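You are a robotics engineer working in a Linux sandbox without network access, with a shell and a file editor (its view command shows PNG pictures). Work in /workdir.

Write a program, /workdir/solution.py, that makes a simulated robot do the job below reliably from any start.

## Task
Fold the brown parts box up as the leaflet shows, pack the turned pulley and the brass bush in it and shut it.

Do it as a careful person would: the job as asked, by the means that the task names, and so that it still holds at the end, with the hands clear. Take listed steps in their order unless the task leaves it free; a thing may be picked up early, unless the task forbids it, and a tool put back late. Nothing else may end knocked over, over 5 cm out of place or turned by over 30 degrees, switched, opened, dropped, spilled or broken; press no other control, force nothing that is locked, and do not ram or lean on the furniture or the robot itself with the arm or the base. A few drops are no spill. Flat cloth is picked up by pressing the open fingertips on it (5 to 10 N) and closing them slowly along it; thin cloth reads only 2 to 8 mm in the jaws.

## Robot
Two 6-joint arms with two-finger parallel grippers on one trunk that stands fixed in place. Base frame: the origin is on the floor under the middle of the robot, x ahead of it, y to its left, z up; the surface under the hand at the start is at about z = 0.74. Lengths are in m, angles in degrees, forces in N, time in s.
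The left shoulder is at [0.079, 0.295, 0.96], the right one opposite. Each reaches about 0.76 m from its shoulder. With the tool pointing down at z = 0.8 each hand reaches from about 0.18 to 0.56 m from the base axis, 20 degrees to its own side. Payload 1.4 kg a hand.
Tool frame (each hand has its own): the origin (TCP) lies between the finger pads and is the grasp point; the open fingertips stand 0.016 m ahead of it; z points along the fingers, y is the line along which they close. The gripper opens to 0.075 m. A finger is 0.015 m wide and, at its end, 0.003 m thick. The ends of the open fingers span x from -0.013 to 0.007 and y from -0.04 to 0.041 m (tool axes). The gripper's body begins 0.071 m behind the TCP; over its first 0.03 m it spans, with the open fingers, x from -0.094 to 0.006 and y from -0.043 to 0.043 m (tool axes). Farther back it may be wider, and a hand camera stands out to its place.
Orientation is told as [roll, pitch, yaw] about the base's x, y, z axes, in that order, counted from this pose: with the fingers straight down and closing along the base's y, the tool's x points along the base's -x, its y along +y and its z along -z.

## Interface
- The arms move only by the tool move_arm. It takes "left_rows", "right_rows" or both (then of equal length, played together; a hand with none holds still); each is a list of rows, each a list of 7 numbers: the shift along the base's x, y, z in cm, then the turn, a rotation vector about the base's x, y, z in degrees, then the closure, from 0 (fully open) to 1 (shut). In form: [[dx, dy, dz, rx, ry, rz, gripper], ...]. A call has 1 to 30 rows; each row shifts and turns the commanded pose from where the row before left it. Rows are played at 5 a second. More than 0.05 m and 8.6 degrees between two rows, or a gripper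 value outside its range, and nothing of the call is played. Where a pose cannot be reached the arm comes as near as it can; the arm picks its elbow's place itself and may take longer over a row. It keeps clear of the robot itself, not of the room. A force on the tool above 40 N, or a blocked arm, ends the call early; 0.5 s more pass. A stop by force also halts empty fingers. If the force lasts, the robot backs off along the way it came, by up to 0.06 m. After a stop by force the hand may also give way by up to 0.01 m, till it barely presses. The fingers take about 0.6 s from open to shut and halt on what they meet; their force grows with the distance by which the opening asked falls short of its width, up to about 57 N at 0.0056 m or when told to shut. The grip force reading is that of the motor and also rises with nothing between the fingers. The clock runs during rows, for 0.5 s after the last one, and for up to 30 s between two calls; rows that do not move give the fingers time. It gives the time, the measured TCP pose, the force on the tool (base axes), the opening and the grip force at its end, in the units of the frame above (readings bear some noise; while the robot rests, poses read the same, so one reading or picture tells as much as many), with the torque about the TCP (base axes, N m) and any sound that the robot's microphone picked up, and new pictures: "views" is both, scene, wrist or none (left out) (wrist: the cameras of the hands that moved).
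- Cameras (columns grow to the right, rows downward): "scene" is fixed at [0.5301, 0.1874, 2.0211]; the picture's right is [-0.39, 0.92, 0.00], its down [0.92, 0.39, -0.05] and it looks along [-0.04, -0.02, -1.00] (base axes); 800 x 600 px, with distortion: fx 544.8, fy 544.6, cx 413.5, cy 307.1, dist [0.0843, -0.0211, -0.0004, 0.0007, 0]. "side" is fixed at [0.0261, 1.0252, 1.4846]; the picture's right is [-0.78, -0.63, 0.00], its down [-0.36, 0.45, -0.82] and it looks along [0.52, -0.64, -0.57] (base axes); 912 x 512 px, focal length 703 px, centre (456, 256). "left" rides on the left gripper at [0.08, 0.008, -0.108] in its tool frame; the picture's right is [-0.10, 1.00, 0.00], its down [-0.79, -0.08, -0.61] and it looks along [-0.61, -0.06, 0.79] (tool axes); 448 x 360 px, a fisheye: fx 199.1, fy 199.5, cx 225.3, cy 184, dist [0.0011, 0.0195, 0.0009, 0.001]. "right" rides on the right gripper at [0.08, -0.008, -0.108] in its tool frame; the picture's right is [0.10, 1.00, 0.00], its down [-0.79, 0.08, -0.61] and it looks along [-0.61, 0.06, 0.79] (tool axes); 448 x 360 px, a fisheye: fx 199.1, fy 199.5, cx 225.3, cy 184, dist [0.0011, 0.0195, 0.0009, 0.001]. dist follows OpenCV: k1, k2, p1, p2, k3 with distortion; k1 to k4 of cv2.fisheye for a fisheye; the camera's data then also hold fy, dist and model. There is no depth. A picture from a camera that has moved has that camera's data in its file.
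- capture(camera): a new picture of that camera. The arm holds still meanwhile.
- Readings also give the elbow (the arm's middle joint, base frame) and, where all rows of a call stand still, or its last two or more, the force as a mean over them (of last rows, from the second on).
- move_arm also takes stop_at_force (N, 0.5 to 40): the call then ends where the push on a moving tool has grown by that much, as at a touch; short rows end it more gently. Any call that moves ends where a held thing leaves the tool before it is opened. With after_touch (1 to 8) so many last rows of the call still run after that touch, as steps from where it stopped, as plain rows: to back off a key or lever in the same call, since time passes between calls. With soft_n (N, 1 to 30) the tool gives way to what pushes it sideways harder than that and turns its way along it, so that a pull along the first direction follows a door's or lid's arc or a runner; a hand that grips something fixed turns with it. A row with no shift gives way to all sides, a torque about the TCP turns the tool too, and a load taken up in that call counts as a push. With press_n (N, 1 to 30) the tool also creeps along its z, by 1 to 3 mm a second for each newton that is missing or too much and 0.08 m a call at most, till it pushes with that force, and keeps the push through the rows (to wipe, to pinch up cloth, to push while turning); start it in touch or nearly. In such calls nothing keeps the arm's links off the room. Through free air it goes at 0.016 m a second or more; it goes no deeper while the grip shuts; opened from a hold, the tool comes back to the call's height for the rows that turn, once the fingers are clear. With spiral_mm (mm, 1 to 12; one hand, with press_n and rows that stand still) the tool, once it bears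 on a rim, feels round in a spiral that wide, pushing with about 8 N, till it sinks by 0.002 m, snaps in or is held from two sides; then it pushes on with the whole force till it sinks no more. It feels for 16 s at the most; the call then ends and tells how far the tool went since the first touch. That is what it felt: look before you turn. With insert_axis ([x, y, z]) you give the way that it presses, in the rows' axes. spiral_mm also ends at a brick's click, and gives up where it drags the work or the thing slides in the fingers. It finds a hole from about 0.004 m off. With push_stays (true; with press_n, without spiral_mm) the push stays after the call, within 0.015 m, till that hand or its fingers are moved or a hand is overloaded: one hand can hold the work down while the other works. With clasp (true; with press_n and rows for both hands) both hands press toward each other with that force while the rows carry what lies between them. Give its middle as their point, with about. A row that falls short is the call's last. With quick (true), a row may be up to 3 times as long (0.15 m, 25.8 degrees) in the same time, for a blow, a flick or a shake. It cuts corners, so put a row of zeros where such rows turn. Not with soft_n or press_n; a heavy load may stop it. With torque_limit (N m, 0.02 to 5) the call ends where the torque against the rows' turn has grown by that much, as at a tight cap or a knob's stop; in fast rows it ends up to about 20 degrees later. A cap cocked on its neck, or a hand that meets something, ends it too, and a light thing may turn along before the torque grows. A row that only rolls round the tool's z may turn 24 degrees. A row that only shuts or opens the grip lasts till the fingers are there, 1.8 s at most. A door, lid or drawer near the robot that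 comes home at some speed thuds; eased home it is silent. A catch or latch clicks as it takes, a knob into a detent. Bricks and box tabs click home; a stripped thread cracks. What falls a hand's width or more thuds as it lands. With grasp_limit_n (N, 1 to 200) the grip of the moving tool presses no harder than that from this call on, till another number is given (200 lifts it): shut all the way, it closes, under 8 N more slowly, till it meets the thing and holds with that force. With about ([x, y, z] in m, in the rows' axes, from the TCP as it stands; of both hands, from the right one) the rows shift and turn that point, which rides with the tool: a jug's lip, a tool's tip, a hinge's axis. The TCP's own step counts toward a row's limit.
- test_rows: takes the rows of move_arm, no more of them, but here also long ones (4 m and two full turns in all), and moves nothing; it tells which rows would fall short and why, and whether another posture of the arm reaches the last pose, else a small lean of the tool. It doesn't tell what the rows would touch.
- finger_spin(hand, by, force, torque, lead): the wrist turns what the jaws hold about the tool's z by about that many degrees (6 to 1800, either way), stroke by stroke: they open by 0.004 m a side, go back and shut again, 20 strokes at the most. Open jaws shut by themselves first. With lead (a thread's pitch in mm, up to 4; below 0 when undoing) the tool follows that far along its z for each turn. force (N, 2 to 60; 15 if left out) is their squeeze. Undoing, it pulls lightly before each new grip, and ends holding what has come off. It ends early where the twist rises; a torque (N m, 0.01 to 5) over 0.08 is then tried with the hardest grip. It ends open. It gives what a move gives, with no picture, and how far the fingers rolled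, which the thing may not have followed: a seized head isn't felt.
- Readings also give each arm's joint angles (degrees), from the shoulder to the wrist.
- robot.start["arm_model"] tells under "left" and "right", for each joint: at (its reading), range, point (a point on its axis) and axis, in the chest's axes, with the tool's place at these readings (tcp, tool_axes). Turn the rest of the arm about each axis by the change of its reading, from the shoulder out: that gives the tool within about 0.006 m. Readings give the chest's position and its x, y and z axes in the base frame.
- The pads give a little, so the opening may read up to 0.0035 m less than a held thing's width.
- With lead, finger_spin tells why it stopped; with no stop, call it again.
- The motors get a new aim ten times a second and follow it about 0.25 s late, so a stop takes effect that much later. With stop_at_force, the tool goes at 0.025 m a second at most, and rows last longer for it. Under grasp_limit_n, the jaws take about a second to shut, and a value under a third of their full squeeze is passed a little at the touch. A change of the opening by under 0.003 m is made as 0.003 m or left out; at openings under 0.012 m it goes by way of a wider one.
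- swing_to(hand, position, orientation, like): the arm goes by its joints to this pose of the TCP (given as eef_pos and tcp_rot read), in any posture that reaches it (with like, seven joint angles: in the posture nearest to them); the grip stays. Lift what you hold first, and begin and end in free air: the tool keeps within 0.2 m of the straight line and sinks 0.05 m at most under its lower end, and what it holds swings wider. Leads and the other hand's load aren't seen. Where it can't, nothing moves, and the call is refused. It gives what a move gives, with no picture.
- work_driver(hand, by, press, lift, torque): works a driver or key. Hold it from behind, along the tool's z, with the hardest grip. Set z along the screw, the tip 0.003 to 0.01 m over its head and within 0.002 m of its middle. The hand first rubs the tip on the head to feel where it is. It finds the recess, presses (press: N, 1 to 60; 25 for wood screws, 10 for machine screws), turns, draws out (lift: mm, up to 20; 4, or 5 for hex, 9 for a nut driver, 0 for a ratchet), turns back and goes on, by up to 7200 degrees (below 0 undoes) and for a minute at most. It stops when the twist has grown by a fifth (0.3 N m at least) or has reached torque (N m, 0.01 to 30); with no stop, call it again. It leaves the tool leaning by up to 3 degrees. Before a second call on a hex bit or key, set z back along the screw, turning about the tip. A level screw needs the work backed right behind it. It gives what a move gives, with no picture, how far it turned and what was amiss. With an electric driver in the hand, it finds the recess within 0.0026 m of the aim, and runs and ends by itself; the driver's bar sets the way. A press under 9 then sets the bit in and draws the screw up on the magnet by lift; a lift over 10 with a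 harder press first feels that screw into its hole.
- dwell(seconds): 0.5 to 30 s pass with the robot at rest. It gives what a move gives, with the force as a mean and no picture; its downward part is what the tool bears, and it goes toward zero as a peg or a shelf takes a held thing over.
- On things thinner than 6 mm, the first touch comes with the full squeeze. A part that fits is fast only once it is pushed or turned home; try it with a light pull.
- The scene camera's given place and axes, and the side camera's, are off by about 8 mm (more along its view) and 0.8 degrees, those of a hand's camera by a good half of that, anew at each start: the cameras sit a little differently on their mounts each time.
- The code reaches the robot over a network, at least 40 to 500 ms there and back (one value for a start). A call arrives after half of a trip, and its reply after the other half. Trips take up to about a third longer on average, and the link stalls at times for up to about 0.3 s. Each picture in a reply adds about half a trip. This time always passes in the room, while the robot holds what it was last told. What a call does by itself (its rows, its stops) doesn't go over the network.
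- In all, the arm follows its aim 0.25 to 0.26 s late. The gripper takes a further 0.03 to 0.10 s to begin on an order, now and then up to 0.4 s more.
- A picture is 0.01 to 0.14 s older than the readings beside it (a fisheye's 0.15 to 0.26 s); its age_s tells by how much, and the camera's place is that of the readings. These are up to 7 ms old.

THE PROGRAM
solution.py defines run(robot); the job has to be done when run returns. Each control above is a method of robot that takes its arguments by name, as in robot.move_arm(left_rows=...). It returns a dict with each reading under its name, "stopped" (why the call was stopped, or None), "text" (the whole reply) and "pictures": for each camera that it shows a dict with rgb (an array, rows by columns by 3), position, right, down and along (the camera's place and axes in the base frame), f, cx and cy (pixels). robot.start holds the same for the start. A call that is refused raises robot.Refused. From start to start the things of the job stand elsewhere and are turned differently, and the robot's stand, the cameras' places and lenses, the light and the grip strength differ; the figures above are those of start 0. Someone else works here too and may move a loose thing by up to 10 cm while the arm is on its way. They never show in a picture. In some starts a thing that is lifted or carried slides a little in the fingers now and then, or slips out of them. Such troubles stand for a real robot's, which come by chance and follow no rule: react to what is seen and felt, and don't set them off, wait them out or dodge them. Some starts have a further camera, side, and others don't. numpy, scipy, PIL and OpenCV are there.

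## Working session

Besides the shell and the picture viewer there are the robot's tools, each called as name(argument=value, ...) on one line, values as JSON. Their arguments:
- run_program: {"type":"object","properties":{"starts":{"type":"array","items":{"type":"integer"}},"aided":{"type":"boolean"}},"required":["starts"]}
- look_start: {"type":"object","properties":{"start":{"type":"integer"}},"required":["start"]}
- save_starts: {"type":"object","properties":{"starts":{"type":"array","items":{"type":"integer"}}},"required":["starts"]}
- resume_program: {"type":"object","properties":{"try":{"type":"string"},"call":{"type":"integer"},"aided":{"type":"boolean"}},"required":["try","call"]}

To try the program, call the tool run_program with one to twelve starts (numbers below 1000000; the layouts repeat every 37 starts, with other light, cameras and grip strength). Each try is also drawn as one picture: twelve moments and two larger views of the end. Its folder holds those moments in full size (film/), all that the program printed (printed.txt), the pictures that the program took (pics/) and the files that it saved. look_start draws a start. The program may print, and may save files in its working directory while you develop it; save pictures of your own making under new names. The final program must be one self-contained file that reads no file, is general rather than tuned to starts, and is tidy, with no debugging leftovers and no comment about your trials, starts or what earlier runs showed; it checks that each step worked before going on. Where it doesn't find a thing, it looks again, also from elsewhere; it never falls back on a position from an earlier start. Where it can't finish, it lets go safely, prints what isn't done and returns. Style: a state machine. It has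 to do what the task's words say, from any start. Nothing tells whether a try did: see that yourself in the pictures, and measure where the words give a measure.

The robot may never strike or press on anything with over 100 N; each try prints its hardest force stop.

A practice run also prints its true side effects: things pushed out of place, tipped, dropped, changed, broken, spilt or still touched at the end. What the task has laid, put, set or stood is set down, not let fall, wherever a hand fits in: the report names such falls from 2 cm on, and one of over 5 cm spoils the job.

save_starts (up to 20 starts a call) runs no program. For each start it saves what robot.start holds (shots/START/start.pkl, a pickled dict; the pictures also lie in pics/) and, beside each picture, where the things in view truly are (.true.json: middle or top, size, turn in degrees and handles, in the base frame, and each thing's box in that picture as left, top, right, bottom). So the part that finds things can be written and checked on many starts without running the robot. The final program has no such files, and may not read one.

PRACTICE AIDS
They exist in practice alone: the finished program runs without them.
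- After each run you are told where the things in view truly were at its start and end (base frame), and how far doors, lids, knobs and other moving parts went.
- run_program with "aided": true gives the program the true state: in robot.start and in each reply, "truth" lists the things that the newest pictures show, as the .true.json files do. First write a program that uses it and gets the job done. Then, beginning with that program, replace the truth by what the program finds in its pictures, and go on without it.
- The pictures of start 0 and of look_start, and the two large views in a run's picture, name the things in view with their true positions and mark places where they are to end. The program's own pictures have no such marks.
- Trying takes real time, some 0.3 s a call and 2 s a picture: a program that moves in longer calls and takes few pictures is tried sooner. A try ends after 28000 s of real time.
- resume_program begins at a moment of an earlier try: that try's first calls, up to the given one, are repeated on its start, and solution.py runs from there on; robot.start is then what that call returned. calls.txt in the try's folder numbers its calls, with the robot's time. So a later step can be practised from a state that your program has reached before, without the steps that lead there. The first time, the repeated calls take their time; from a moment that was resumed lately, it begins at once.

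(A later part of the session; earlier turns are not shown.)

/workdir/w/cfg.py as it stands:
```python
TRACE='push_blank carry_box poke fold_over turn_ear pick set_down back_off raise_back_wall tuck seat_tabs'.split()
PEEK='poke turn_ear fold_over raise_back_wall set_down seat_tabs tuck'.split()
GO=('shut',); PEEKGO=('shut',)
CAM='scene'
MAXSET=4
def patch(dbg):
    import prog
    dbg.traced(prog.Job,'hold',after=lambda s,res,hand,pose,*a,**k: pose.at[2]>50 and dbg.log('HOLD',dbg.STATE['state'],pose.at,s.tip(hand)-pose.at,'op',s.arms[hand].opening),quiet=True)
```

```bash
cd /workdir; cat src/j_job.py
```

```text
# ---------------------------------------------------------------- the job

class Job(Hands):
    """A state machine: each state does one step, checks it and names the next state. After a setback the hands
    back off and the state begins again from what is seen."""

    TRIES = 6
    AFTER_SETBACK = dict.fromkeys(('shut', 'press', 'reopen'), 'check_lid')
    GOALS = {'survey': 'the box is not folded, the parts are not packed and the box is not shut',
             'pack': 'the parts are not both packed and the box is not shut',
             'check_lid': 'the box is not shut'}
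    # Postures over the blank: x, y, z, tilt, spin and lean.
    CALIBRATION = ((0, 0, 130, 0, 0, 0), (-40, 40, 90, -15, 50, 15), (-40, -40, 70, 20, 70, -15),
                   (30, 0, 60, 25, -20, 25), (0, 50, 60, -10, -70, -25), (-60, -40, 60, 15, -50, 0),
                   (0, 0, 60, 30, 0, -25))

    def __init__(self, robot):
        super().__init__(robot)
        self.views = [View(robot.start['pictures'][hand], self.arms[hand]) for hand in HANDS]
        self.tries, self.undone = Counter(), self.GOALS['survey']

    def run(self, state='survey'):
        while state != 'done':
            self.undone = self.GOALS.get(state, self.undone)
            self.tries[state] += 1
            if self.tries[state] > self.TRIES:
                print(f'Stopped at the step "{state}": {self.undone}.')
                return
            try:
                state = self.enter(state)
            except (Setback, self.rig.robot.Refused) as setback:
                print(f'{state}: {setback}')
                self.back_off()
                if isinstance(setback, NoWay) and self.station and self.tries[state] > 1:
                    self.planner.shun(self.station, self.box.place)
                state = self.AFTER_SETBACK.get(state, state)
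        print('The box is folded, packed and shut.')

    def enter(self, state):
        return getattr(self, state)()

    def back_off(self):
        """Lets go of everything and takes the hands out of the way."""
        for hand, arm in self.arms.items():
            if self.rig.carrying and hand == 'right' and arm.opening > 20:
                with suppress(Setback):
                    pose = arm.measured()
                    self.rig.move(hand, [raised(pose, 4 - pose.at[2], opening=0, step=5)], stop_at_force=8)
        self.rig.carrying = False
        for hand, arm in self.arms.items():
            with suppress(Setback):
                pose = arm.measured()
                opening = pose.opening + 14 if arm.aim.opening < pose.opening - .8 else pose.opening
                self.rig.move(hand, [pose._replace(opening=min(opening, FULL_OPENING))], rest=3, grasp_limit_n=200)
        low = [hand for hand, arm in self.arms.items() if arm.aimed().at[2] < 160]
        for step, waiting in (self.withdraw, low), (self.rig.resync, list(HANDS)), (self.park, list(HANDS)):
            for hand in HANDS * 2:
                if hand in waiting:
                    with suppress(Setback):
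                        step(hand)
                        waiting.remove(hand)

    # -------- getting ready

    def survey(self):
        """Looks at the table from high up and finds the flat blank."""
        def lookout(arm, heading, radius):
            return outward(arm, vec(*arm.root[:2], 290) + about_z(heading)[:, 0] * radius, 16, opening=0)

        for hand, arm in self.arms.items():
            self.rig.move(hand, [lookout(arm, azimuth(arm, arm.aimed().at), 260)])
        for heading, radius in (20, 200), (-35, 220):
            for side, (hand, arm) in zip((1, -1), self.arms.items()):
                self.rig.fly(hand, lookout(arm, side * heading, radius), 3)
                self.views.append(self.view(hand))
        for self.box.place in self.box.search(self.views + [View(self.rig.picture('scene'))]):
            if sum(self.box.locate(view.refresh(), calibrate=True) for view in self.views[::-1]) >= 2:
                self.room.draw([view.refresh() for view in self.views], self.box.place)
                return 'calibrate'
        self.box.place = None
        raise Setback('the flat blank is nowhere to be seen')

    def study_blank(self, rounds):
        """Looks at the flat blank in many postures, from which the arms' errors follow."""
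        for hand in HANDS:
            side = 1 if hand == 'left' else -1
            self.park(other(hand))
            for x, y, z, tilt, spin, lean in rounds:
                at = vec(*self.box.place[:2]) + (x, side * (y + 30), z)
                with suppress(NoWay):
                    self.fly(hand, self.viewpoint(hand, at, (tilt, tilt + 12), side * spin, side * lean), 3)
                    self.views.append(self.view(hand))
                    self.box.locate(self.views[-1], calibrate=True)
            if self.box.lessons[hand] < 3:
                raise Setback(f'the {hand} camera does not see the blank well')

    def calibrate(self):
        self.study_blank(self.CALIBRATION[:4])
        self.room.draw([view.refresh() for view in self.views], self.box.place)
        self.planner = Planner(self.rig, self.room)
        return 'clear'

    def clear(self):
        """Finds the parts and sets them down where the folding won't sweep them away."""
        views = [view for view in self.views[::-1] if view.arm.hand == 'right']
        for part in PARTS:
            seen = (self.spot_part(view, part, vec(400, -120), 280) for view in views)
            if part.name not in self.parts and (at := next((at for at in seen if at is not None), None)) is not None:
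                self.parts[part.name] = at
        area = self.planner.work_area(self.box.place)
        for part in PARTS:
            at = self.parts[part.name] if part.name in self.parts else self.find(part)
            if area.query(at)[0] < 60 or self.planner.reach('right', at, PACKING_TILT) < 10:
                self.put_aside(part, area)
        return 'place'

    def place(self):
        self.park('right')
        self.look('left')
        self.bring_to('sides')
        self.study_blank(self.CALIBRATION[1:])
        return 'sides'

    # -------- the leaflet's steps

    def sides(self):
        for hand, fold in SIDES.items():
            if self.box.angles[fold.name] < 81:
                self.bring_to('sides')
                if self.fold_over(hand, fold) < 81:
                    raise Setback(f'the {fold.name} does not stand')
                self.box.angles.update({f'{hand} {end} ear': -20 for end in END_NAME.values()})
        return 'ears'

    def ears(self):
        for ear in EARS:
            name = ear_name(*ear)
            if self.box.angles[name] < EAR_IN:
                self.bring_to(name)
                if self.turn_ear(*ear) < EAR_IN - 15:
                    raise Setback(f'the {name} has sprung back')
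        self.park(*HANDS)
        return 'front_wall'

    def front_angles(self):
        """The angles of the front wall, and of the inner wall against it."""
        wall, top, inner = (self.box.angles[name] for name in ROLLED)
        return wall, top + inner

    def look_at_front(self):
        guesses = [dict(zip(ROLLED, (wall, min(bend, 45), max(bend - 45, 0))))
                   for wall in range(0, 90, 10) for bend in range(0, 130, 15)]
        self.look('right', guesses + [ROLLED], vec(-70, -110, 150))
        return self.front_angles()

    def front_wall(self):
        """Lifts the front wall and the inner wall off the table, so that the jaws get round them."""
        self.bring_to('front')
        self.park('right')
        self.hold('left', INNER_WALL.holder, INNER_WALL.holding)
        if self.front_angles()[1] < 25:
            self.approach('right', INNER_WALL.beyond(10, 0))
            self.poke('right', INNER_WALL, INNER_WALL.end, INNER_WALL.thrust, 4)
            self.box.angles['wall top'] = 41
            if self.look_at_front()[1] < 25:
                raise Setback('the inner wall is still flat')
        wall = self.front_angles()[0]
        if wall < 35:
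            fold = FRONT_WALL
            self.fly('right', self.above('right', in_world(self.box.place, FRONT_START), 88))
            self.go('right', FRONT_START, rest=1)
            if wall < 10:
                self.go('right', *CURL, rest=1)
                self.rig.wait(5)
            self.go('right', fold.beyond(25, 15, fold.lean, step=10), fold.beyond(15, 2, fold.lean), rest=1)
            self.go('right', fold.beyond(0, 2, fold.lean),
                    *(fold.push(angle, 14) for angle in np.linspace(14, fold.end, 10)), rest=1)
            self.rig.wait(8)
            self.go('right', fold.push(70, 14, 0), fold.push(55, 14, 0), fold.push(45, 14, 0, 15),
                    fold.beyond(30, 45, fold.lean))
            self.box.angles['front wall'] = springs_back_to(86)
            if self.look_at_front()[0] < 35:
                raise Setback('the front wall does not stay up')
        self.withdraw('left')
        return 'roll'

    def roll(self):
        """Rolls the inner wall over the ears and presses its tabs into their slots."""
        if self.tries['roll'] > 1 and self.look_at_front()[0] < 35:
            return 'front_wall'
        self.bring_to('front')
        self.hold('left', ROLL_HOLDER)
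        if self.box.angles['front wall'] < 80:
            self.roll_inner_wall()
        else:
            self.approach('right', astride(9, 36), 80)
        seated = any(self.seat_tabs() for _ in range(3))
        self.go('right', astride(90, 24)._replace(step=15))
        self.let_go('left')
        if self.look_at_front()[0] < 80 or not seated:
            raise Setback('the tabs have not clicked home')
        self.box.angles.update(ROLLED)
        return 'wings'

    def roll_inner_wall(self):
        """The inner wall first rides on the ears and drags them in. Eased off, it lets them spring back."""
        def follows(poses):
            for pose in poses:
                self.go('right', pose)
            return self.tip('right')[2] < poses[-1].at[2] + 15

        entry = roll(35, 20, 30, 55, load=0)
        self.fly('right', in_world(self.box.place, shifted(entry, 0, -20, 70)))
        self.go('right', entry._replace(step=15), rest=1)
        if not (follows(ROLL_UP) and any(follows(ROLL_OVER) for _ in range(3)) and follows(ROLL_DOWN)):
            raise Setback('the inner wall has jammed on the ears')
        self.go('right', astride(28, 28, 3), astride(20, 33, 2), astride(9, 36), rest=1)
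        self.box.angles.update(ROLLED)

    def seat_tabs(self):
        """A hard pinch drags the tabs to their slots; a light one lets the rear pad take the inner wall down."""
        self.rig.heard = ''
        for opening in 30, 26, 22, 18, 14, 8, 0:
            self.go('right', astride(9, opening), rest=3)
        if self.arms['right'].opening < 4:
            raise Setback('the jaws have missed the rolled wall')
        self.press_down((8, 18))
        self.go('right', astride(22, 24), rest=1)
        self.go('right', astride(22, 0), rest=5, grasp_limit_n=10)
        self.press_down((5, 10, 14, 18, 22) if self.arms['right'].opening < 12 else ())
        return 'click' in self.rig.heard

    def press_down(self, forces):
        """Pushes the pinched wall down till both tabs click, and opens the jaws."""
        for force in forces:
            if self.rig.heard.count('click') < 2 and self.tip('right')[2] > 6:
                self.go('right', astride(self.tip('right')[2] - 2, 0, force=-force * Z), rest=2)
        height = self.tip('right')[2]
        self.go('right', astride(height, 0), rest=1)
        self.go('right', astride(height, 24), rest=2, grasp_limit_n=200)

    def wings(self):
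        """The lid's wings and flap are creased while the lid still lies on the table, which backs them."""
        for hand, fold in WINGS.items():
            if self.box.angles[fold.name] < 86:
                self.bring_to('wings')
                if self.fold_over(hand, fold) < 86:
                    raise Setback(f'the {fold.name} does not stand')
        return 'flap'

    def flap(self):
        self.bring_to('lid')
        if self.fold_over('left', FLAP) < 40:
            raise Setback('the flap does not stand')
        return 'back_wall'

    def look_at_lid(self):
        """The angles of the back wall and the lid."""
        guesses = [{**guess, 'flap': flap} for guess in between({'back wall': (0, 96), 'lid': (0, 96)}, 8)
                   for flap in (28, 52, 88)]
        self.look('left', guesses, vec(-120, 80, 200))
        return self.box.angles['back wall'], self.box.angles['lid']

    def hold_wall_top(self):
        """Holds the box down by its front wall, which leaves the lid room to come over."""
        self.park('left')
        for shift in 0, -4:
            self.hold('right', shifted(TOP_HOLDER, 0, shift, 0), vec(0, 6, -22), 60)
            if self.tip('right')[1] < TOP_HOLDER.at[1] + shift + 5:
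                return
            self.withdraw('right')
        raise Setback('the right hand slips off the front wall')

    def lift_lid(self):
        """Lifts the lid and the back wall by the flap, till they stay high enough to be pushed from behind."""
        wall, lid, flap = (self.box.angles[name] for name in ('back wall', 'lid', 'flap'))
        self.approach('left', flap_pinch(wall, flap, 30, 50, lid), 50)
        self.go('left', flap_pinch(wall, flap, 30, 50, lid), flap_pinch(wall, flap, 30, 0, lid))
        self.pinch_card('left', flap_pinch(wall, flap, 0, 0, lid))
        lifts = [flap_pinch(max(angle, wall + lid / 2), flap, 0) for angle in (10, 20, 26, 35, 43, 50, 55, 60)]
        lifts = [pose for pose in lifts if self.reaches('left', pose)]
        self.go('left', *lifts, rest=1)
        self.rig.wait(6)
        self.go('left', *lifts[:1:-1])
        self.go('left', flap_pinch(26, flap, 30))
        self.go('left', flap_pinch(26, flap, 30, 50))
        self.box.angles.update({'back wall': 18, 'lid': 0})

    def raise_back_wall(self):
        """Pushes the lid from behind till the back wall stands."""
        if self.box.angles['back wall'] < 25:
            self.lift_lid()
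        wall, lid = self.box.angles['back wall'], max(0, self.box.angles['lid'])
        entry = lid_push(wall - 8, lid, gap=5)
        self.fly('left', in_world(self.box.place, shifted(entry, 0, 60, max(0, 80 - entry.at[2]))))
        self.go('left', shifted(entry, 0, 55, 0), entry, rest=1)
        self.go('left', *(lid_push(angle, lid, .7) for angle in sweep(wall, WALL_UP, 10)), rest=1)
        return lid

    def back_wall(self):
        if self.tries['back_wall'] > 1:
            self.look_at_lid()
        self.bring_to('lid')
        self.hold_wall_top()
        lid = self.raise_back_wall()
        self.rig.wait(6)
        self.go('left', *(lid_push(angle, lid) for angle in (80, 70, 60, 50)), lid_push(45, lid, gap=25))
        self.box.angles['back wall'] = 42
        self.withdraw('left')
        self.let_go('right')
        if self.look_at_lid()[0] < 30:
            raise Setback('the back wall does not stay up')
        return 'pack'

    def pack(self):
        """Sets the parts down in the box. One that has slipped into it is taken up again if the fingers fit."""
        self.box.foreign = .2
        for part in PARTS:
            if part.name not in self.packed:
                self.bring_to('lid')
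                self.park('left')
                self.look('right')
                at = self.find(part)
                if not self.inside(at) and self.planner.reach('right', at, PACKING_TILT) < 5:
                    self.put_aside(part, cKDTree(self.box.points() * (1, 1, 0)))
                if not self.inside(at) or self.grip_in_box(part):
                    tilt, start = self.pick(part, (PACKING_TILT, 5, 22))
                    slot = -part.slot if any(taken @ part.slot > 0 for taken in self.packed.values()) else part.slot
                    self.set_down(part, start, in_world(self.box.place, part_in_box(part, slot, tilt)), 80)
                    if not self.inside(self.find(part)):
                        raise Setback(f'the {part.name} is not in the box')
                self.packed[part.name] = self.in_box(self.parts.pop(part.name))
        return 'check_lid'

    def check_lid(self):
        """Sees how far the lid is shut and names what is left to do."""
        self.park('right')
        wall, lid = self.look_at_lid()
        if wall + lid < 170:
            return 'press' if wall + lid > 140 else 'reopen' if lid > 20 else 'shut'
        self.park('left')
        return 'done'

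    def shut(self):
        """The left hand brings the lid over and then backs the box; the right one tucks the flap in."""
        self.bring_to('lid')
        self.hold_wall_top()
        lid = self.raise_back_wall()
        self.box.angles.update({'back wall': 60, 'lid': 45})
        if self.tries['shut'] > 1:  # a lid that has been creased before gives way, unless it is pushed near its hinge
            self.go('left', *(lid_push(WALL_UP, lid, 1.5, lower=lower) for lower in (0, 80)), rest=1)
            self.rig.wait(8)
            self.go('left', *(lid_push(WALL_UP, angle, 1.5, lower=lower) for angle, lower in ((20, 78), (28, 40))))
            lid = 34
        self.go('left', *(lid_push(WALL_UP, angle, 1.5) for angle in np.linspace(lid, 46, 6)), rest=1)
        self.go('left', lid_push(WALL_UP, 38, .5), rest=1)
        if self.tip('left')[2] > lid_push(WALL_UP, 38).at[2] + 5:
            raise Setback('the wings have caught on the ears')
        self.go('right', TOP_HOLDER, shifted(TOP_HOLDER, 0, -4, 5), OFF_THE_TOP)
        self.go('left', *(lid_push(90, angle, 1.5) for angle in (48, 55, 60)), rest=3)
        self.box.angles.update({'back wall': 88, 'lid': 58})
        before = self.box.place
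        self.glance('right', between({'lid': (48, 68), 'flap': (24, 64)}))
        if distance(self.box.place, before) > 25:
            raise Setback('the box has slid away')
        flap = self.box.angles['flap']
        self.go('right', BEFORE_TUCK, Tuck(55, flap).front_only(38, 58, 20),
                Tuck(55, flap).front_only(38, 58), Tuck(55, max(68, flap + 8)).front_only(38, 58), rest=1)
        self.go('left', lid_push(90, 60, gap=20), lid_push(90, 60)._replace(at=vec(0, 100, 125)),
                BACKSTOP._replace(at=vec(0, 100, 70)), BACKSTOP._replace(at=vec(0, 85, 14), step=20))
        stop = self.come_down('left', in_world(self.box.place, BACKSTOP), 9)
        self.rig.move('left', [raised(stop, 7), stop._replace(step=4), stop._replace(force=-15 * Z)], rest=1)
        self.tuck()
        self.go('left', BACKSTOP._replace(at=vec(0, 88, 2)), BACKSTOP._replace(at=vec(0, 135, 50)))
        self.rig.wait(8)
        self.withdraw('right')
        self.box.angles.update({'back wall': 89, 'lid': 91, 'flap': 88})
        return 'check_lid'

    def tuck(self):
        """Bends the flap under, lowers the lid till the flap is behind the front wall, and pushes it home."""
        correction = np.zeros(3)
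        bending = [Tuck(lid, flap).front_only(lean, opening) for lid, flap, lean, opening in (
            (54, 72, 36, 58), (53, 80, 32, 54), (52, 90, 28, 50), (52, 100, 25, 46), (53, 110, 24, 42))]
        lowering = [[Tuck(*angles).both() for angles in stage]
                    for stage in ([(55, 116)], [(59, 116), (63, 116)], [(66, 115), (70, 112)])]
        entering = [[Tuck(72, 108).both()]]
        entering += [[Tuck(lid, 90).rear_only(lean, opening, vec(0, *force))] for lid, lean, opening, force in (
            (73, 28, 41, (2, -2)), (75, 22, 43, (1, -3)), (77, 16, 46, (0, -3)), (79, 10, 48, (0, -3)))]
        for number, stage in enumerate([bending, *lowering, *entering]):
            self.go('right', *(pose._replace(at=pose.at + correction) for pose in stage), rest=1)
            lag = stage[-1].at - self.tip('right')
            if number <= len(lowering):
                correction += np.clip(lag * (0, .5, .5), -3, 3)
        if lag[2] < -6:
            raise Setback('the flap has not gone in')
        self.go('right', *(Tuck(lid, 90).rear_only(lean, opening, -force * Z) for lid, lean, opening, force in (
            (84, 4, 43, 3), (90, 0, 42, 4), (90, 0, 42, 7))), rest=2)

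    def press(self):
        """Presses down a lid whose flap is in."""
        self.park('left')
        self.hold('right', ON_THE_LID, -7 * Z)
        self.rig.wait(8)
        self.withdraw('right')
        return 'check_lid'

    def reopen(self):
        """A lid that has been down is too slack for tucking. Laid flat again, it gets its spring back."""
        self.bring_to('lid')
        self.park('left')
        self.approach('right', LAYING_BACK[0], 60)
        self.go('right', *LAYING_BACK, rest=1)
        self.rig.wait(10)
        self.box.angles.update({'back wall': 7, 'lid': 7})
        self.let_go('right')
        if sum(self.look_at_lid()) > 35:
            raise Setback('the lid does not lie flat')
        self.fold_over('left', FLAP)
        return 'check_lid'


def run(robot):
    Job(robot).run()
```

```bash
cd /workdir; sed -n 105,165p src/f_poses.py; ls runs/119_start3808 | head -50; grep -n "" runs/119_start3808/calls.txt | sed -n 425,520p | cut -c1-220
```

```text
SIDES = {SIDE_NAME[sx]: Fold(SIDE_NAME[sx] + ' side', 58.2, 90, pressing(-46 * sx, 0, pointing(90, 17, sx * X)), 150,
                             jam=.5) for sx in (-1, 1)}
WINGS = {SIDE_NAME[sx]: Fold(SIDE_NAME[sx] + ' wing', 49.8, 90, pressing(-25 * sx, 180, pointing(90, 28, sx * X, 15)),
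                             162, lean=28, tilt=15) for sx in (-1, 1)}
FLAP = Fold('flap', 50, 0, pressing(0, 152, pointing(0, 25, Y)), 103, thrust=14)
INNER_WALL = Fold('inner wall', 60.6, 0, pressing(-19, 12, pointing(0, 15, -Y)), 85, hinge=vec(0, -123), thrust=11)
FRONT_WALL = Fold('front wall', 60, 0, INNER_WALL.holder, 86, lean=38, opening=0, crease=300)
FRONT_START = FRONT_WALL.beyond(65, 12, FRONT_WALL.lean, step=20)
ROLL_HOLDER = pressing(-25, 100, pointing(0, 15, -Y))
TOP_HOLDER = Pose(vec(0, -59, WALL_TOP), pointing(0, 38, Y), 7)
OFF_THE_TOP = Pose(vec(0, -160, 70), TOP_HOLDER.turn, 0)
BEFORE_TUCK = Pose(vec(0, -117, 148), TOP_HOLDER.turn, 58, step=25)
BACKSTOP = pressing(0, 62, pointing(0, 26, -Y), 0)
ON_THE_LID = pressing(0, -25, pointing(0), WALL_TOP + CARD)
LAYING_BACK = [Pose(vec(-22, y, z), pointing(0, lean, Y), 0, -force * Z, 8) for y, z, lean, force in (
    (-20, 85, 38, 0), (85, 72, 38, 0), (112, 55, 34, 0), (140, 32, 30, 0), (160, 12, 25, 0), (165, CARD, 25, 8))]


# Shut fingers under the inner wall that lift the front wall off the table with it.
CURL = [FRONT_WALL.pose(vec(0, y, z), FRONT_WALL.lean, vec(0, 3, 1) * load)
        for y, z, load in ((-132, 10, 0), (-127, 23, .5), (-122, 35, 1), (-116, 44, 1))]


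def roll(front_wall, bend, lean, opening=None, load=1):
    """Jaws astride the front wall: the rear finger rolls the inner wall over, the front one backs the wall."""
    angles = {'front wall': front_wall, 'wall top': bend / 2, 'inner wall': bend / 2}
    rear = folded('inner wall', vec(10, -161.4), angles)
    opening = opening or min(70, (rear[1] + 64.5) / cos(lean))
    force = panel_frame('inner wall', angles)[0][:, 2] * min(4, bend / 15 + 1) * load
    return jaws(rear - vec(0, cos(lean), sin(lean)) * opening, lean, opening, force, 6)


ROLL_UP = [roll(*row) for row in (
    (50, 35, 30, 55), (60, 48, 30, 55), (68, 62, 30, 55), (74, 76, 30, 55), (80, 88, 30, 55), (85, 100, 30))]
ROLL_OVER = [roll(88, 112, 28), roll(90, 72, 38)._replace(force=3 * Y), roll(90, 100, 30), roll(90, 112, 28),
             roll(90, 125, 24), roll(90, 140, 20)]
ROLL_DOWN = [roll(90, 152, 14), roll(90, 162, 9), roll(90, 170, 5)]


def astride(height, opening, lean=0, force=NO_FORCE):
    """Jaws round the rolled front wall, the front finger against its outside."""
    return Pose(vec(10, -63.5 + max(opening, 11) / 2, height), pointing(0, lean, Y), opening, force, 4)


class Tuck:
    """Open jaws astride the flap's crease: the front tip bends the flap in, the rear one brings the lid down."""

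    FLAP_ARM, LID_ARM, LID_LENGTH, LID_TORQUE = 30, 78, 113, 70

    def __init__(self, lid, flap):
        angles, give = {'back wall': 89, 'lid': lid, 'flap': flap}, vec(0, 2)
        self.front = folded('flap', vec(0, 232.5 + self.FLAP_ARM), angles) + give
        self.rear = folded('lid', vec(0, 119.6 + self.LID_ARM), angles) + give
        _, self.along_flap, across_flap = panel_frame('flap', angles)[0].T
        self.across_lid, self.flap = panel_frame('lid', angles)[0][:, 2], flap
        push = np.interp(flap, [55, 70, 95, 120], [0, 55, 95, 105]) / self.FLAP_ARM
        self.on_flap = across_flap * push
        self.lacking = self.LID_TORQUE - push * (self.FLAP_ARM + self.LID_LENGTH * cos(flap))
        self.across_flap = across_flap
calls.txt
film
film.png
out.txt
pics
printed.txt
prog_used.txt
s_0.pkl
s_100.pkl
s_103.pkl
s_109.pkl
s_11.pkl
s_112.pkl
s_117.pkl
s_120.pkl
s_126.pkl
s_129.pkl
s_134.pkl
s_137.pkl
s_141.pkl
s_144.pkl
s_149.pkl
s_152.pkl
s_154.pkl
s_156.pkl
s_158.pkl
s_160.pkl
s_162.pkl
s_165.pkl
s_167.pkl
s_169.pkl
s_171.pkl
s_173.pkl
s_175.pkl
s_178.pkl
s_182.pkl
s_202.pkl
s_206.pkl
s_210.pkl
s_230.pkl
s_231.pkl
s_234.pkl
s_238.pkl
s_250.pkl
s_263.pkl
s_267.pkl
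s_274.pkl
s_277.pkl
s_281.pkl
s_29.pkl
425:425 993.2 s move_arm
426:426 995.1 s move_arm
427:427 996.2 s move_arm
428:428 997.6 s move_arm
429:429 999.4 s move_arm
430:430 1000.5 s move_arm
431:431 1001.9 s move_arm
432:432 1003.0 s move_arm
433:433 1006.0 s move_arm
434:434 1007.6 s move_arm
435:435 1009.1 s move_arm
436:436 1011.6 s move_arm
437:437 1013.3 s move_arm
438:438 1015.3 s move_arm
439:439 1016.8 s move_arm
440:440 1018.4 s move_arm
441:441 1019.9 s move_arm
442:442 1021.4 s move_arm
443:443 1023.1 s move_arm
444:444 1025.1 s move_arm
445:445 1026.6 s move_arm
446:446 1027.9 s move_arm
447:447 1030.0 s move_arm
448:448 1031.2 s move_arm
449:449 1032.7 s move_arm
450:450 1032.9 s capture
451:451 1035.2 s move_arm
452:452 1036.7 s move_arm
453:453 1038.2 s move_arm
454:454 1039.8 s move_arm
455:455 1041.3 s move_arm
456:456 1042.8 s move_arm
457:457 1049.1 s move_arm
458:458 1050.7 s move_arm
459:459 1052.4 s move_arm
460:460 1054.3 s move_arm
461:461 1055.8 s move_arm
462:462 1057.3 s move_arm
463:463 1059.5 s move_arm
464:464 1060.6 s move_arm
465:465 1062.1 s move_arm
466:466 1062.3 s capture
467:467 1064.4 s move_arm
468:468 1065.9 s move_arm
469:469 1067.4 s move_arm
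470:470 1068.9 s move_arm
471:471 1070.4 s move_arm
472:472 1072.1 s move_arm
473:473 1073.7 s move_arm
474:474 1080.0 s move_arm
475:475 1081.5 s move_arm
476:476 1083.2 s move_arm
477:477 1085.1 s move_arm
478:478 1086.7 s move_arm
479:479 1088.2 s move_arm
480:480 1090.9 s move_arm
481:481 1092.4 s move_arm
482:482 1094.0 s move_arm
483:483 1095.3 s move_arm
484:484 1096.6 s move_arm
485:485 1097.9 s move_arm
486:486 1100.0 s move_arm
487:487 1101.5 s move_arm
488:488 1101.8 s capture
489:489 1103.6 s move_arm
490:490 1106.3 s move_arm
491:491 1109.1 s move_arm
492:492 1111.6 s move_arm
493:493 1111.8 s capture
494:494 1113.1 s capture
495:495 1114.7 s move_arm
496:496 1116.2 s move_arm
497:497 1118.2 s move_arm
498:498 1119.1 s swing_to
499:499 1120.0 s swing_to
500:500 1121.0 s move_arm
501:501 1123.3 s move_arm
502:502 1125.8 s move_arm
503:503 1126.0 s capture
504:504 1130.6 s move_arm
505:505 1130.8 s capture
506:506 1133.9 s move_arm
507:507 1136.4 s move_arm
508:508 1138.9 s move_arm
509:509 1139.1 s capture
510:510 1145.2 s move_arm
511:511 1146.7 s move_arm
512:512 1148.3 s move_arm
513:513 1149.8 s move_arm
514:514 1151.4 s move_arm
515:515 1152.9 s move_arm
516:516 1154.4 s move_arm
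517:517 1154.6 s capture
518:518 1157.1 s move_arm
519:519 1158.8 s move_arm
520:520 1160.7 s move_arm
```

```bash
cd /workdir; cat w/sm; echo; cat w/dbg.py | head -150; cat w/sides.py
```

```text
#!/usr/bin/env python3
"""summary of the last n runs: setbacks, failed looks, stops"""
import sys,glob,re
n=int(sys.argv[1]) if len(sys.argv)>1 else 1
for d in sorted(glob.glob('/workdir/runs/*'))[-n:]:
    try: L=open(d+'/out.txt').read().splitlines()
    except OSError: print(d,'no log'); continue
    st=[l.split()[-1] for l in L if '=====' in l]
    cnt=lambda k:sum(k in l for l in L)
    print(d[14:],'last',st[-1] if st else '-','push',cnt(' push_blank '),'carry',cnt(' carry_box '),'seat',sum('seat_tabs' in l and 'TRUE' not in l for l in L),'FAIL',cnt(' FAIL '),' '.join(L[-1].split()[:2]),L[-1][L[-1].find('real'):])
    state=''
    for k,l in enumerate(L):
        if '=====' in l: state=l.split()[-1]
        if re.search('SETBACK|STOPPED|CRASH|REFUSED|thud|out of reach',l) and not (state=='roll' and 'held thing' in l):
            print('   ',l.split()[0],state,re.sub(r'enter:\d+ ','',' '.join(l.split()[2:]).replace('; the commanded pose is now the measured one',''))[:170], '>'+' '.join(L[k+1].split()[4:])[:70] if 'SETBACK' in l and k+1<len(L) and 'TRUE' in L[k+1] else '')

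"""dev harness: logs, truth comparison, checkpoints"""
import sys,os,pickle,time,shutil,json,traceback,functools
import numpy as np, cv2
import prog
from prog import *
CFG={}
exec(open('/workdir/w/cfg.py').read(),CFG)
OUT=None; STATE=dict(calls=0,time=0.,truth={},depth=0,job=None,nview=0)
SHORT={'left side':'ls','right side':'rs','left front ear':'lfe','right front ear':'rfe','left back ear':'lbe','right back ear':'rbe','front wall':'fw','wall top':'wt','inner wall':'iw','back wall':'bw','lid':'l','flap':'fl','left wing':'lw','right wing':'rw'}
TRUE={'flap':'lid flap','left wing':'left lid wing','right wing':'right lid wing'}
def log(*a):
    OUT.write('%4d %6.1f '%(STATE['calls'],STATE['time'])+' '*STATE['depth']+' '.join(fmt(x) for x in a)+'\n'); OUT.flush()
def fmt(x):
    if isinstance(x,np.ndarray): return '['+' '.join('%.1f'%v for v in x.ravel()[:9])+']'
    if isinstance(x,(float,np.floating)): return '%.1f'%x
    if isinstance(x,Fold): return x.name
    if isinstance(x,Part): return x.name
    if isinstance(x,Pose): return fmt(x.at)
    if isinstance(x,dict): return ' '.join('%s%.0f'%(SHORT.get(k,k),v) for k,v in x.items() if abs(v)>1.5)
    if isinstance(x,list) and len(x)>3: return '[..%d]'%len(x)
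    if isinstance(x,(tuple,list)): return '('+','.join(fmt(v) for v in x)+')'
    return str(x)
def true_place(T):
    b=T.get('brown parts box')
    if not b: return None
    c=np.array(b['centre'][:2]); y=np.radians(b['yaw'])
    P=[T['brown parts box '+n]['centre'][:2] for n in ('lid','inner wall','back wall','wall top','front wall','lid flap') if 'brown parts box '+n in T]+[c]
    P=np.array(P); yaw=b['yaw']
    if len(P)>2:
        u,s,v=np.linalg.svd(P-P.mean(0)); Y_=v[0]
        if Y_@np.array([-np.sin(y),np.cos(y)])<0: Y_=-Y_
        y2=np.degrees(np.arctan2(-Y_[0],Y_[1]))
        if abs(wrap(y2-yaw))<.7: yaw=y2
    return np.r_[c*1e3,yaw]
def true_angles(T):
    return {n:T['brown parts box '+TRUE.get(n,n)]['now'] for n in SHORT if 'brown parts box '+TRUE.get(n,n) in T}
def true_parts(T):
    return {k:np.array(T[n]['centre'])*1e3-TABLE_TOP for k,n in (('pulley','turned pulley'),('bush','brass bush')) if n in T}
class Proxy:
    def __init__(s,r): s.r=r; s.start=r.start; s.Refused=r.Refused; s.aided='truth' in r.start
    def __getattr__(s,name):
        def call(**k):
            STATE['calls']+=1
            try: rep=getattr(s.r,name)(**k)
            except s.r.Refused as e:
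                log('REFUSED',name,e); raise
            STATE['time']=rep.get('time',STATE['time']); STATE['reply']=rep
            if name=='capture' and 'truth' in rep: STATE['truth']={t['name']:t for t in rep['truth']}
            if rep.get('stopped'): log('STOPPED',rep['stopped'])
            for line in rep['text'].splitlines():
                if line.startswith('heard') or 'out of reach' in line: log('TEXT',line[:200])
            return rep
        return call
def peek(label='',cam='scene'):
    job=STATE['job']; r=job.rig.robot
    if not r.aided and cam=='scene' : return
    if cam=='side' and CFG.get('NOSIDE'): cam='scene'
    r.capture(camera=cam); T=STATE['truth']
    if T:
        now=dict(true_angles(T)); old=STATE.setdefault('shown',{}); new={k:v for k,v in now.items() if abs(v-old.get(k,0))>=1}; old.update(new)
        tp=true_place(T); tilt=T.get('brown parts box',{}).get('tilt'); moved=tp is not None and distance(tp,STATE.get('shownplace',tp+9))>1.4
        if moved: STATE['shownplace']=tp
        log('TRUE',label,tp if moved else '','tilt%d'%tilt if tilt else '',' '.join('%s%.0f'%(SHORT[k],v) for k,v in new.items()),*[k[0]+fmt(v) for k,v in true_parts(T).items() if STATE['state'] in('pack','clear')])
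def traced(cls,name,after=None,quiet=False):
    f=getattr(cls,name)
    @functools.wraps(f)
    def g(self,*a,**k):
        if not quiet: log(name,*a)
        STATE['depth']+=1
        try:
            res=f(self,*a,**k)
            if after: after(self,res,*a,**k)
            return res
        finally: STATE['depth']-=1
    setattr(cls,name,g)
def save_view(view,**extra):
    STATE['nview']+=1
    lens={k:v for k,v in view.lens.items() if k!='rgb'}
    pickle.dump(dict(lens=lens,png=cv2.imencode('.png',view.lens['rgb'][...,::-1])[1],arm=view.arm,table=[t.astype(np.int16) for t in view.table],truth=getattr(view,'truth',None),**extra),open('v%03d.pkl'%STATE['nview'],'wb'))
    return 'v%d'%STATE['nview']
def checkpoint():
    s,state=STATE['job'],STATE['state']
    robot,s.rig.robot=s.rig.robot,None; views,s.views=s.views,(s.views if state in('survey','calibrate','clear') else [])
    pickle.dump((s,state,STATE['calls']),open('s_%d.pkl'%(STATE['calls']),'wb')); s.rig.robot,s.views=robot,views
def install():
    vi=View.__init__
    def view_init(s,*a,**k): vi(s,*a,**k); s.truth=STATE['truth']; s.table=a[2:]
    View.__init__=view_init
    fe=prog.fit_edges
    def fit(*a,**k): STATE['fit']=fe(*a,**k); return STATE['fit']
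    prog.fit_edges=fit
    lo=Tracker.locate
    def locate(s,view,guesses=({},),calibrate=False):
        before=s.place; n=save_view(view,place=s.place,angles=dict(s.angles),guesses=guesses,calibrate=calibrate,spread=s.spread.copy(),kind='box'); t=time.process_time(); les=sum(s.lessons.values())
        ok=lo(s,view,guesses,calibrate); f=STATE['fit']; T=view.truth; tp=true_place(T) if T else None
        d=lambda a,b: vec(*(a-b)[:2],wrap(a[2]-b[2]))
        log('locate',n,view.arm.hand[0],'OK' if ok else 'FAIL','L'*(sum(s.lessons.values())-les),'m%d c%.2f s%.2f'%(f.matched,f.conflict,f.spill),s.place,'mv',d(s.place,before),*(('err',d(s.place,tp)) if tp is not None else ()),
            *(('|',{k:s.angles.get(k,0) for k in guesses[0]}) if guesses[0] else ()),*(('| T',{k:true_angles(T).get(k,999) for k in guesses[0]}) if T and guesses[0] else ()))
        if STATE['state'] not in('survey','calibrate','clear'): checkpoint()
        return ok
    Tracker.locate=locate
    sp=Hands.spot_part
    fp=prog.find_part
    def find_part_(*a,**k): STATE['part']=fp(*a,**k); return STATE['part']
    prog.find_part=find_part_
    def spot_part(s,view,part,*a,**k):
        at=sp(s,view,part,*a,**k); n=save_view(view,kind='part',part=part.name,args=a); tp=true_parts(view.truth or {}).get(part.name); best,cl=STATE['part'][:2]
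        log('spot',n,part,'OK' if at is not None else 'none','%.2f'%cl,best[:2],*(('err',(best-tp)[:2]) if tp is not None else ()))
        return at
    Hands.spot_part=spot_part
    for name in CFG.get('TRACE',()):
        if hasattr(Job,name): traced(Job,name,after=(lambda s,res,*a,n=name,**k: peek(n)) if name in CFG.get('PEEK',()) else None)
    if CFG.get('GO'):
        def after(s,res,hand,*poses,**k):
            if STATE.get('state') in CFG['GO']:
                p=poses[-1]; r=STATE['reply']
                log('go',hand[0],p.at,'miss',s.tip(hand,p.point)-p.at,*(('rot',turn_of(about_z(-s.box.place[2])@s.arms[hand].measured().turn@p.turn.T)) if CFG.get('ROT') else ()),'op',s.arms[hand].opening,'/%.0f'%r[hand+'_finger_force'],'F',np.array(r[hand+'_contact_force'])@about_z(s.box.place[2]))
                if STATE.get('state') in CFG.get('PEEKGO',()): peek(cam=CFG.get('CAM','scene'))
        traced(Job,'go',after=after,quiet=True)
        go=Job.go
        def split(s,hand,*poses,**k):
            if CFG.get('SPLIT') and CFG['SPLIT'](STATE['state'],hand,sys._getframe(1).f_code.co_name):
                for p in poses[:-1]: go(s,hand,p,**{a:b for a,b in k.items() if a!='rest'})
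                return go(s,hand,poses[-1],**k)
            return go(s,hand,*poses,**k)
        Job.go=split
    en=Job.enter
    def enter(s,state):
        STATE['state']=state; STATE['depth']=0
        checkpoint(); robot=s.rig.robot
        log('=====',state)
        if state==CFG.get('STOP'): peek('stop'); return 'done'
        try: return en(s,state)
        except (Setback,robot.Refused) as e:
            tb=traceback.extract_tb(e.__traceback__)
            log('SETBACK',e,'@',' '.join('%s:%d'%(f.name,f.lineno) for f in tb if f.filename.endswith('prog.py'))); peek('setback',CFG.get('CAM','scene'))
            STATE.setdefault('setbacks',Counter())[state]+=1
            if sum(STATE['setbacks'].values())>CFG.get('MAXSET',99): return 'done'
            raise
    Job.enter=enter
    if 'patch' in CFG: CFG['patch'](sys.modules[__name__])
def run(robot):
    global OUT
    OUT=open('out.txt','w'); shutil.copy('/workdir/w/prog.py','prog_used.txt'); install(); t0=time.time()
    robot=Proxy(robot); STATE['truth']={t['name']:t for t in robot.start.get('truth',[])}; STATE['time']=robot.start.get('time',0)
    if CFG.get('RESUME'):
        job,state,STATE['calls']=pickle.load(open(CFG['RESUME'],'rb')); job.rig.robot=robot; state=CFG.get('STATE') or state
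        if 'left_tcp_rot' in robot.start:
            for arm in job.arms.values(): arm.read(robot.start)
        job.__dict__.setdefault('tries',Counter()); job.box.angles={**dict.fromkeys(NAMES,0),**job.box.angles}; job.__dict__.setdefault('near_misses',Counter()); job.__dict__.setdefault('station',None); job.__dict__.setdefault('futile',[]); [a.__dict__.setdefault('table_colours',[]) for a in job.arms.values()]; job.box.__dict__.setdefault('foreign',.08)
import sys,glob,re,pickle; sys.path.insert(0,'/workdir/w')
import dbg,prog
for d in sys.argv[1:]:
    A={}; out=[]; seats=[]; state=''; n=0
    try: L=open(d+'/out.txt').read().splitlines()
    except OSError: continue
    for l in L:
        if '=====' in l: state=l.split()[-1]
        if ' TRUE ' in l:
            for k,v in re.findall(r'\b(ls|rs|lfe|rfe|fw|wt|iw)(-?\d+)',l): A[k]=int(v)
            if 'seat_tabs' in l: seats.append('%d/%d/%d'%(A.get('fw',0),A.get('wt',0),A.get('iw',0)))
        if ' locate ' in l and (state=='front_wall' or state=='roll' and not seats):
            T=dbg.true_angles(pickle.load(open(d+'/v%03d.pkl'%int(l.split()[3][1:]),'rb'))['truth'])
            out.append(','.join('%.0f'%T[k] if k in T else '-' for k in ('left side','right side')))
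    print(d[5:],*out[-7:],'e',*('%.0f'%T[k] if k in T else '-' for k in ('left front ear','right front ear','front wall','wall top')),'|',*seats)
```

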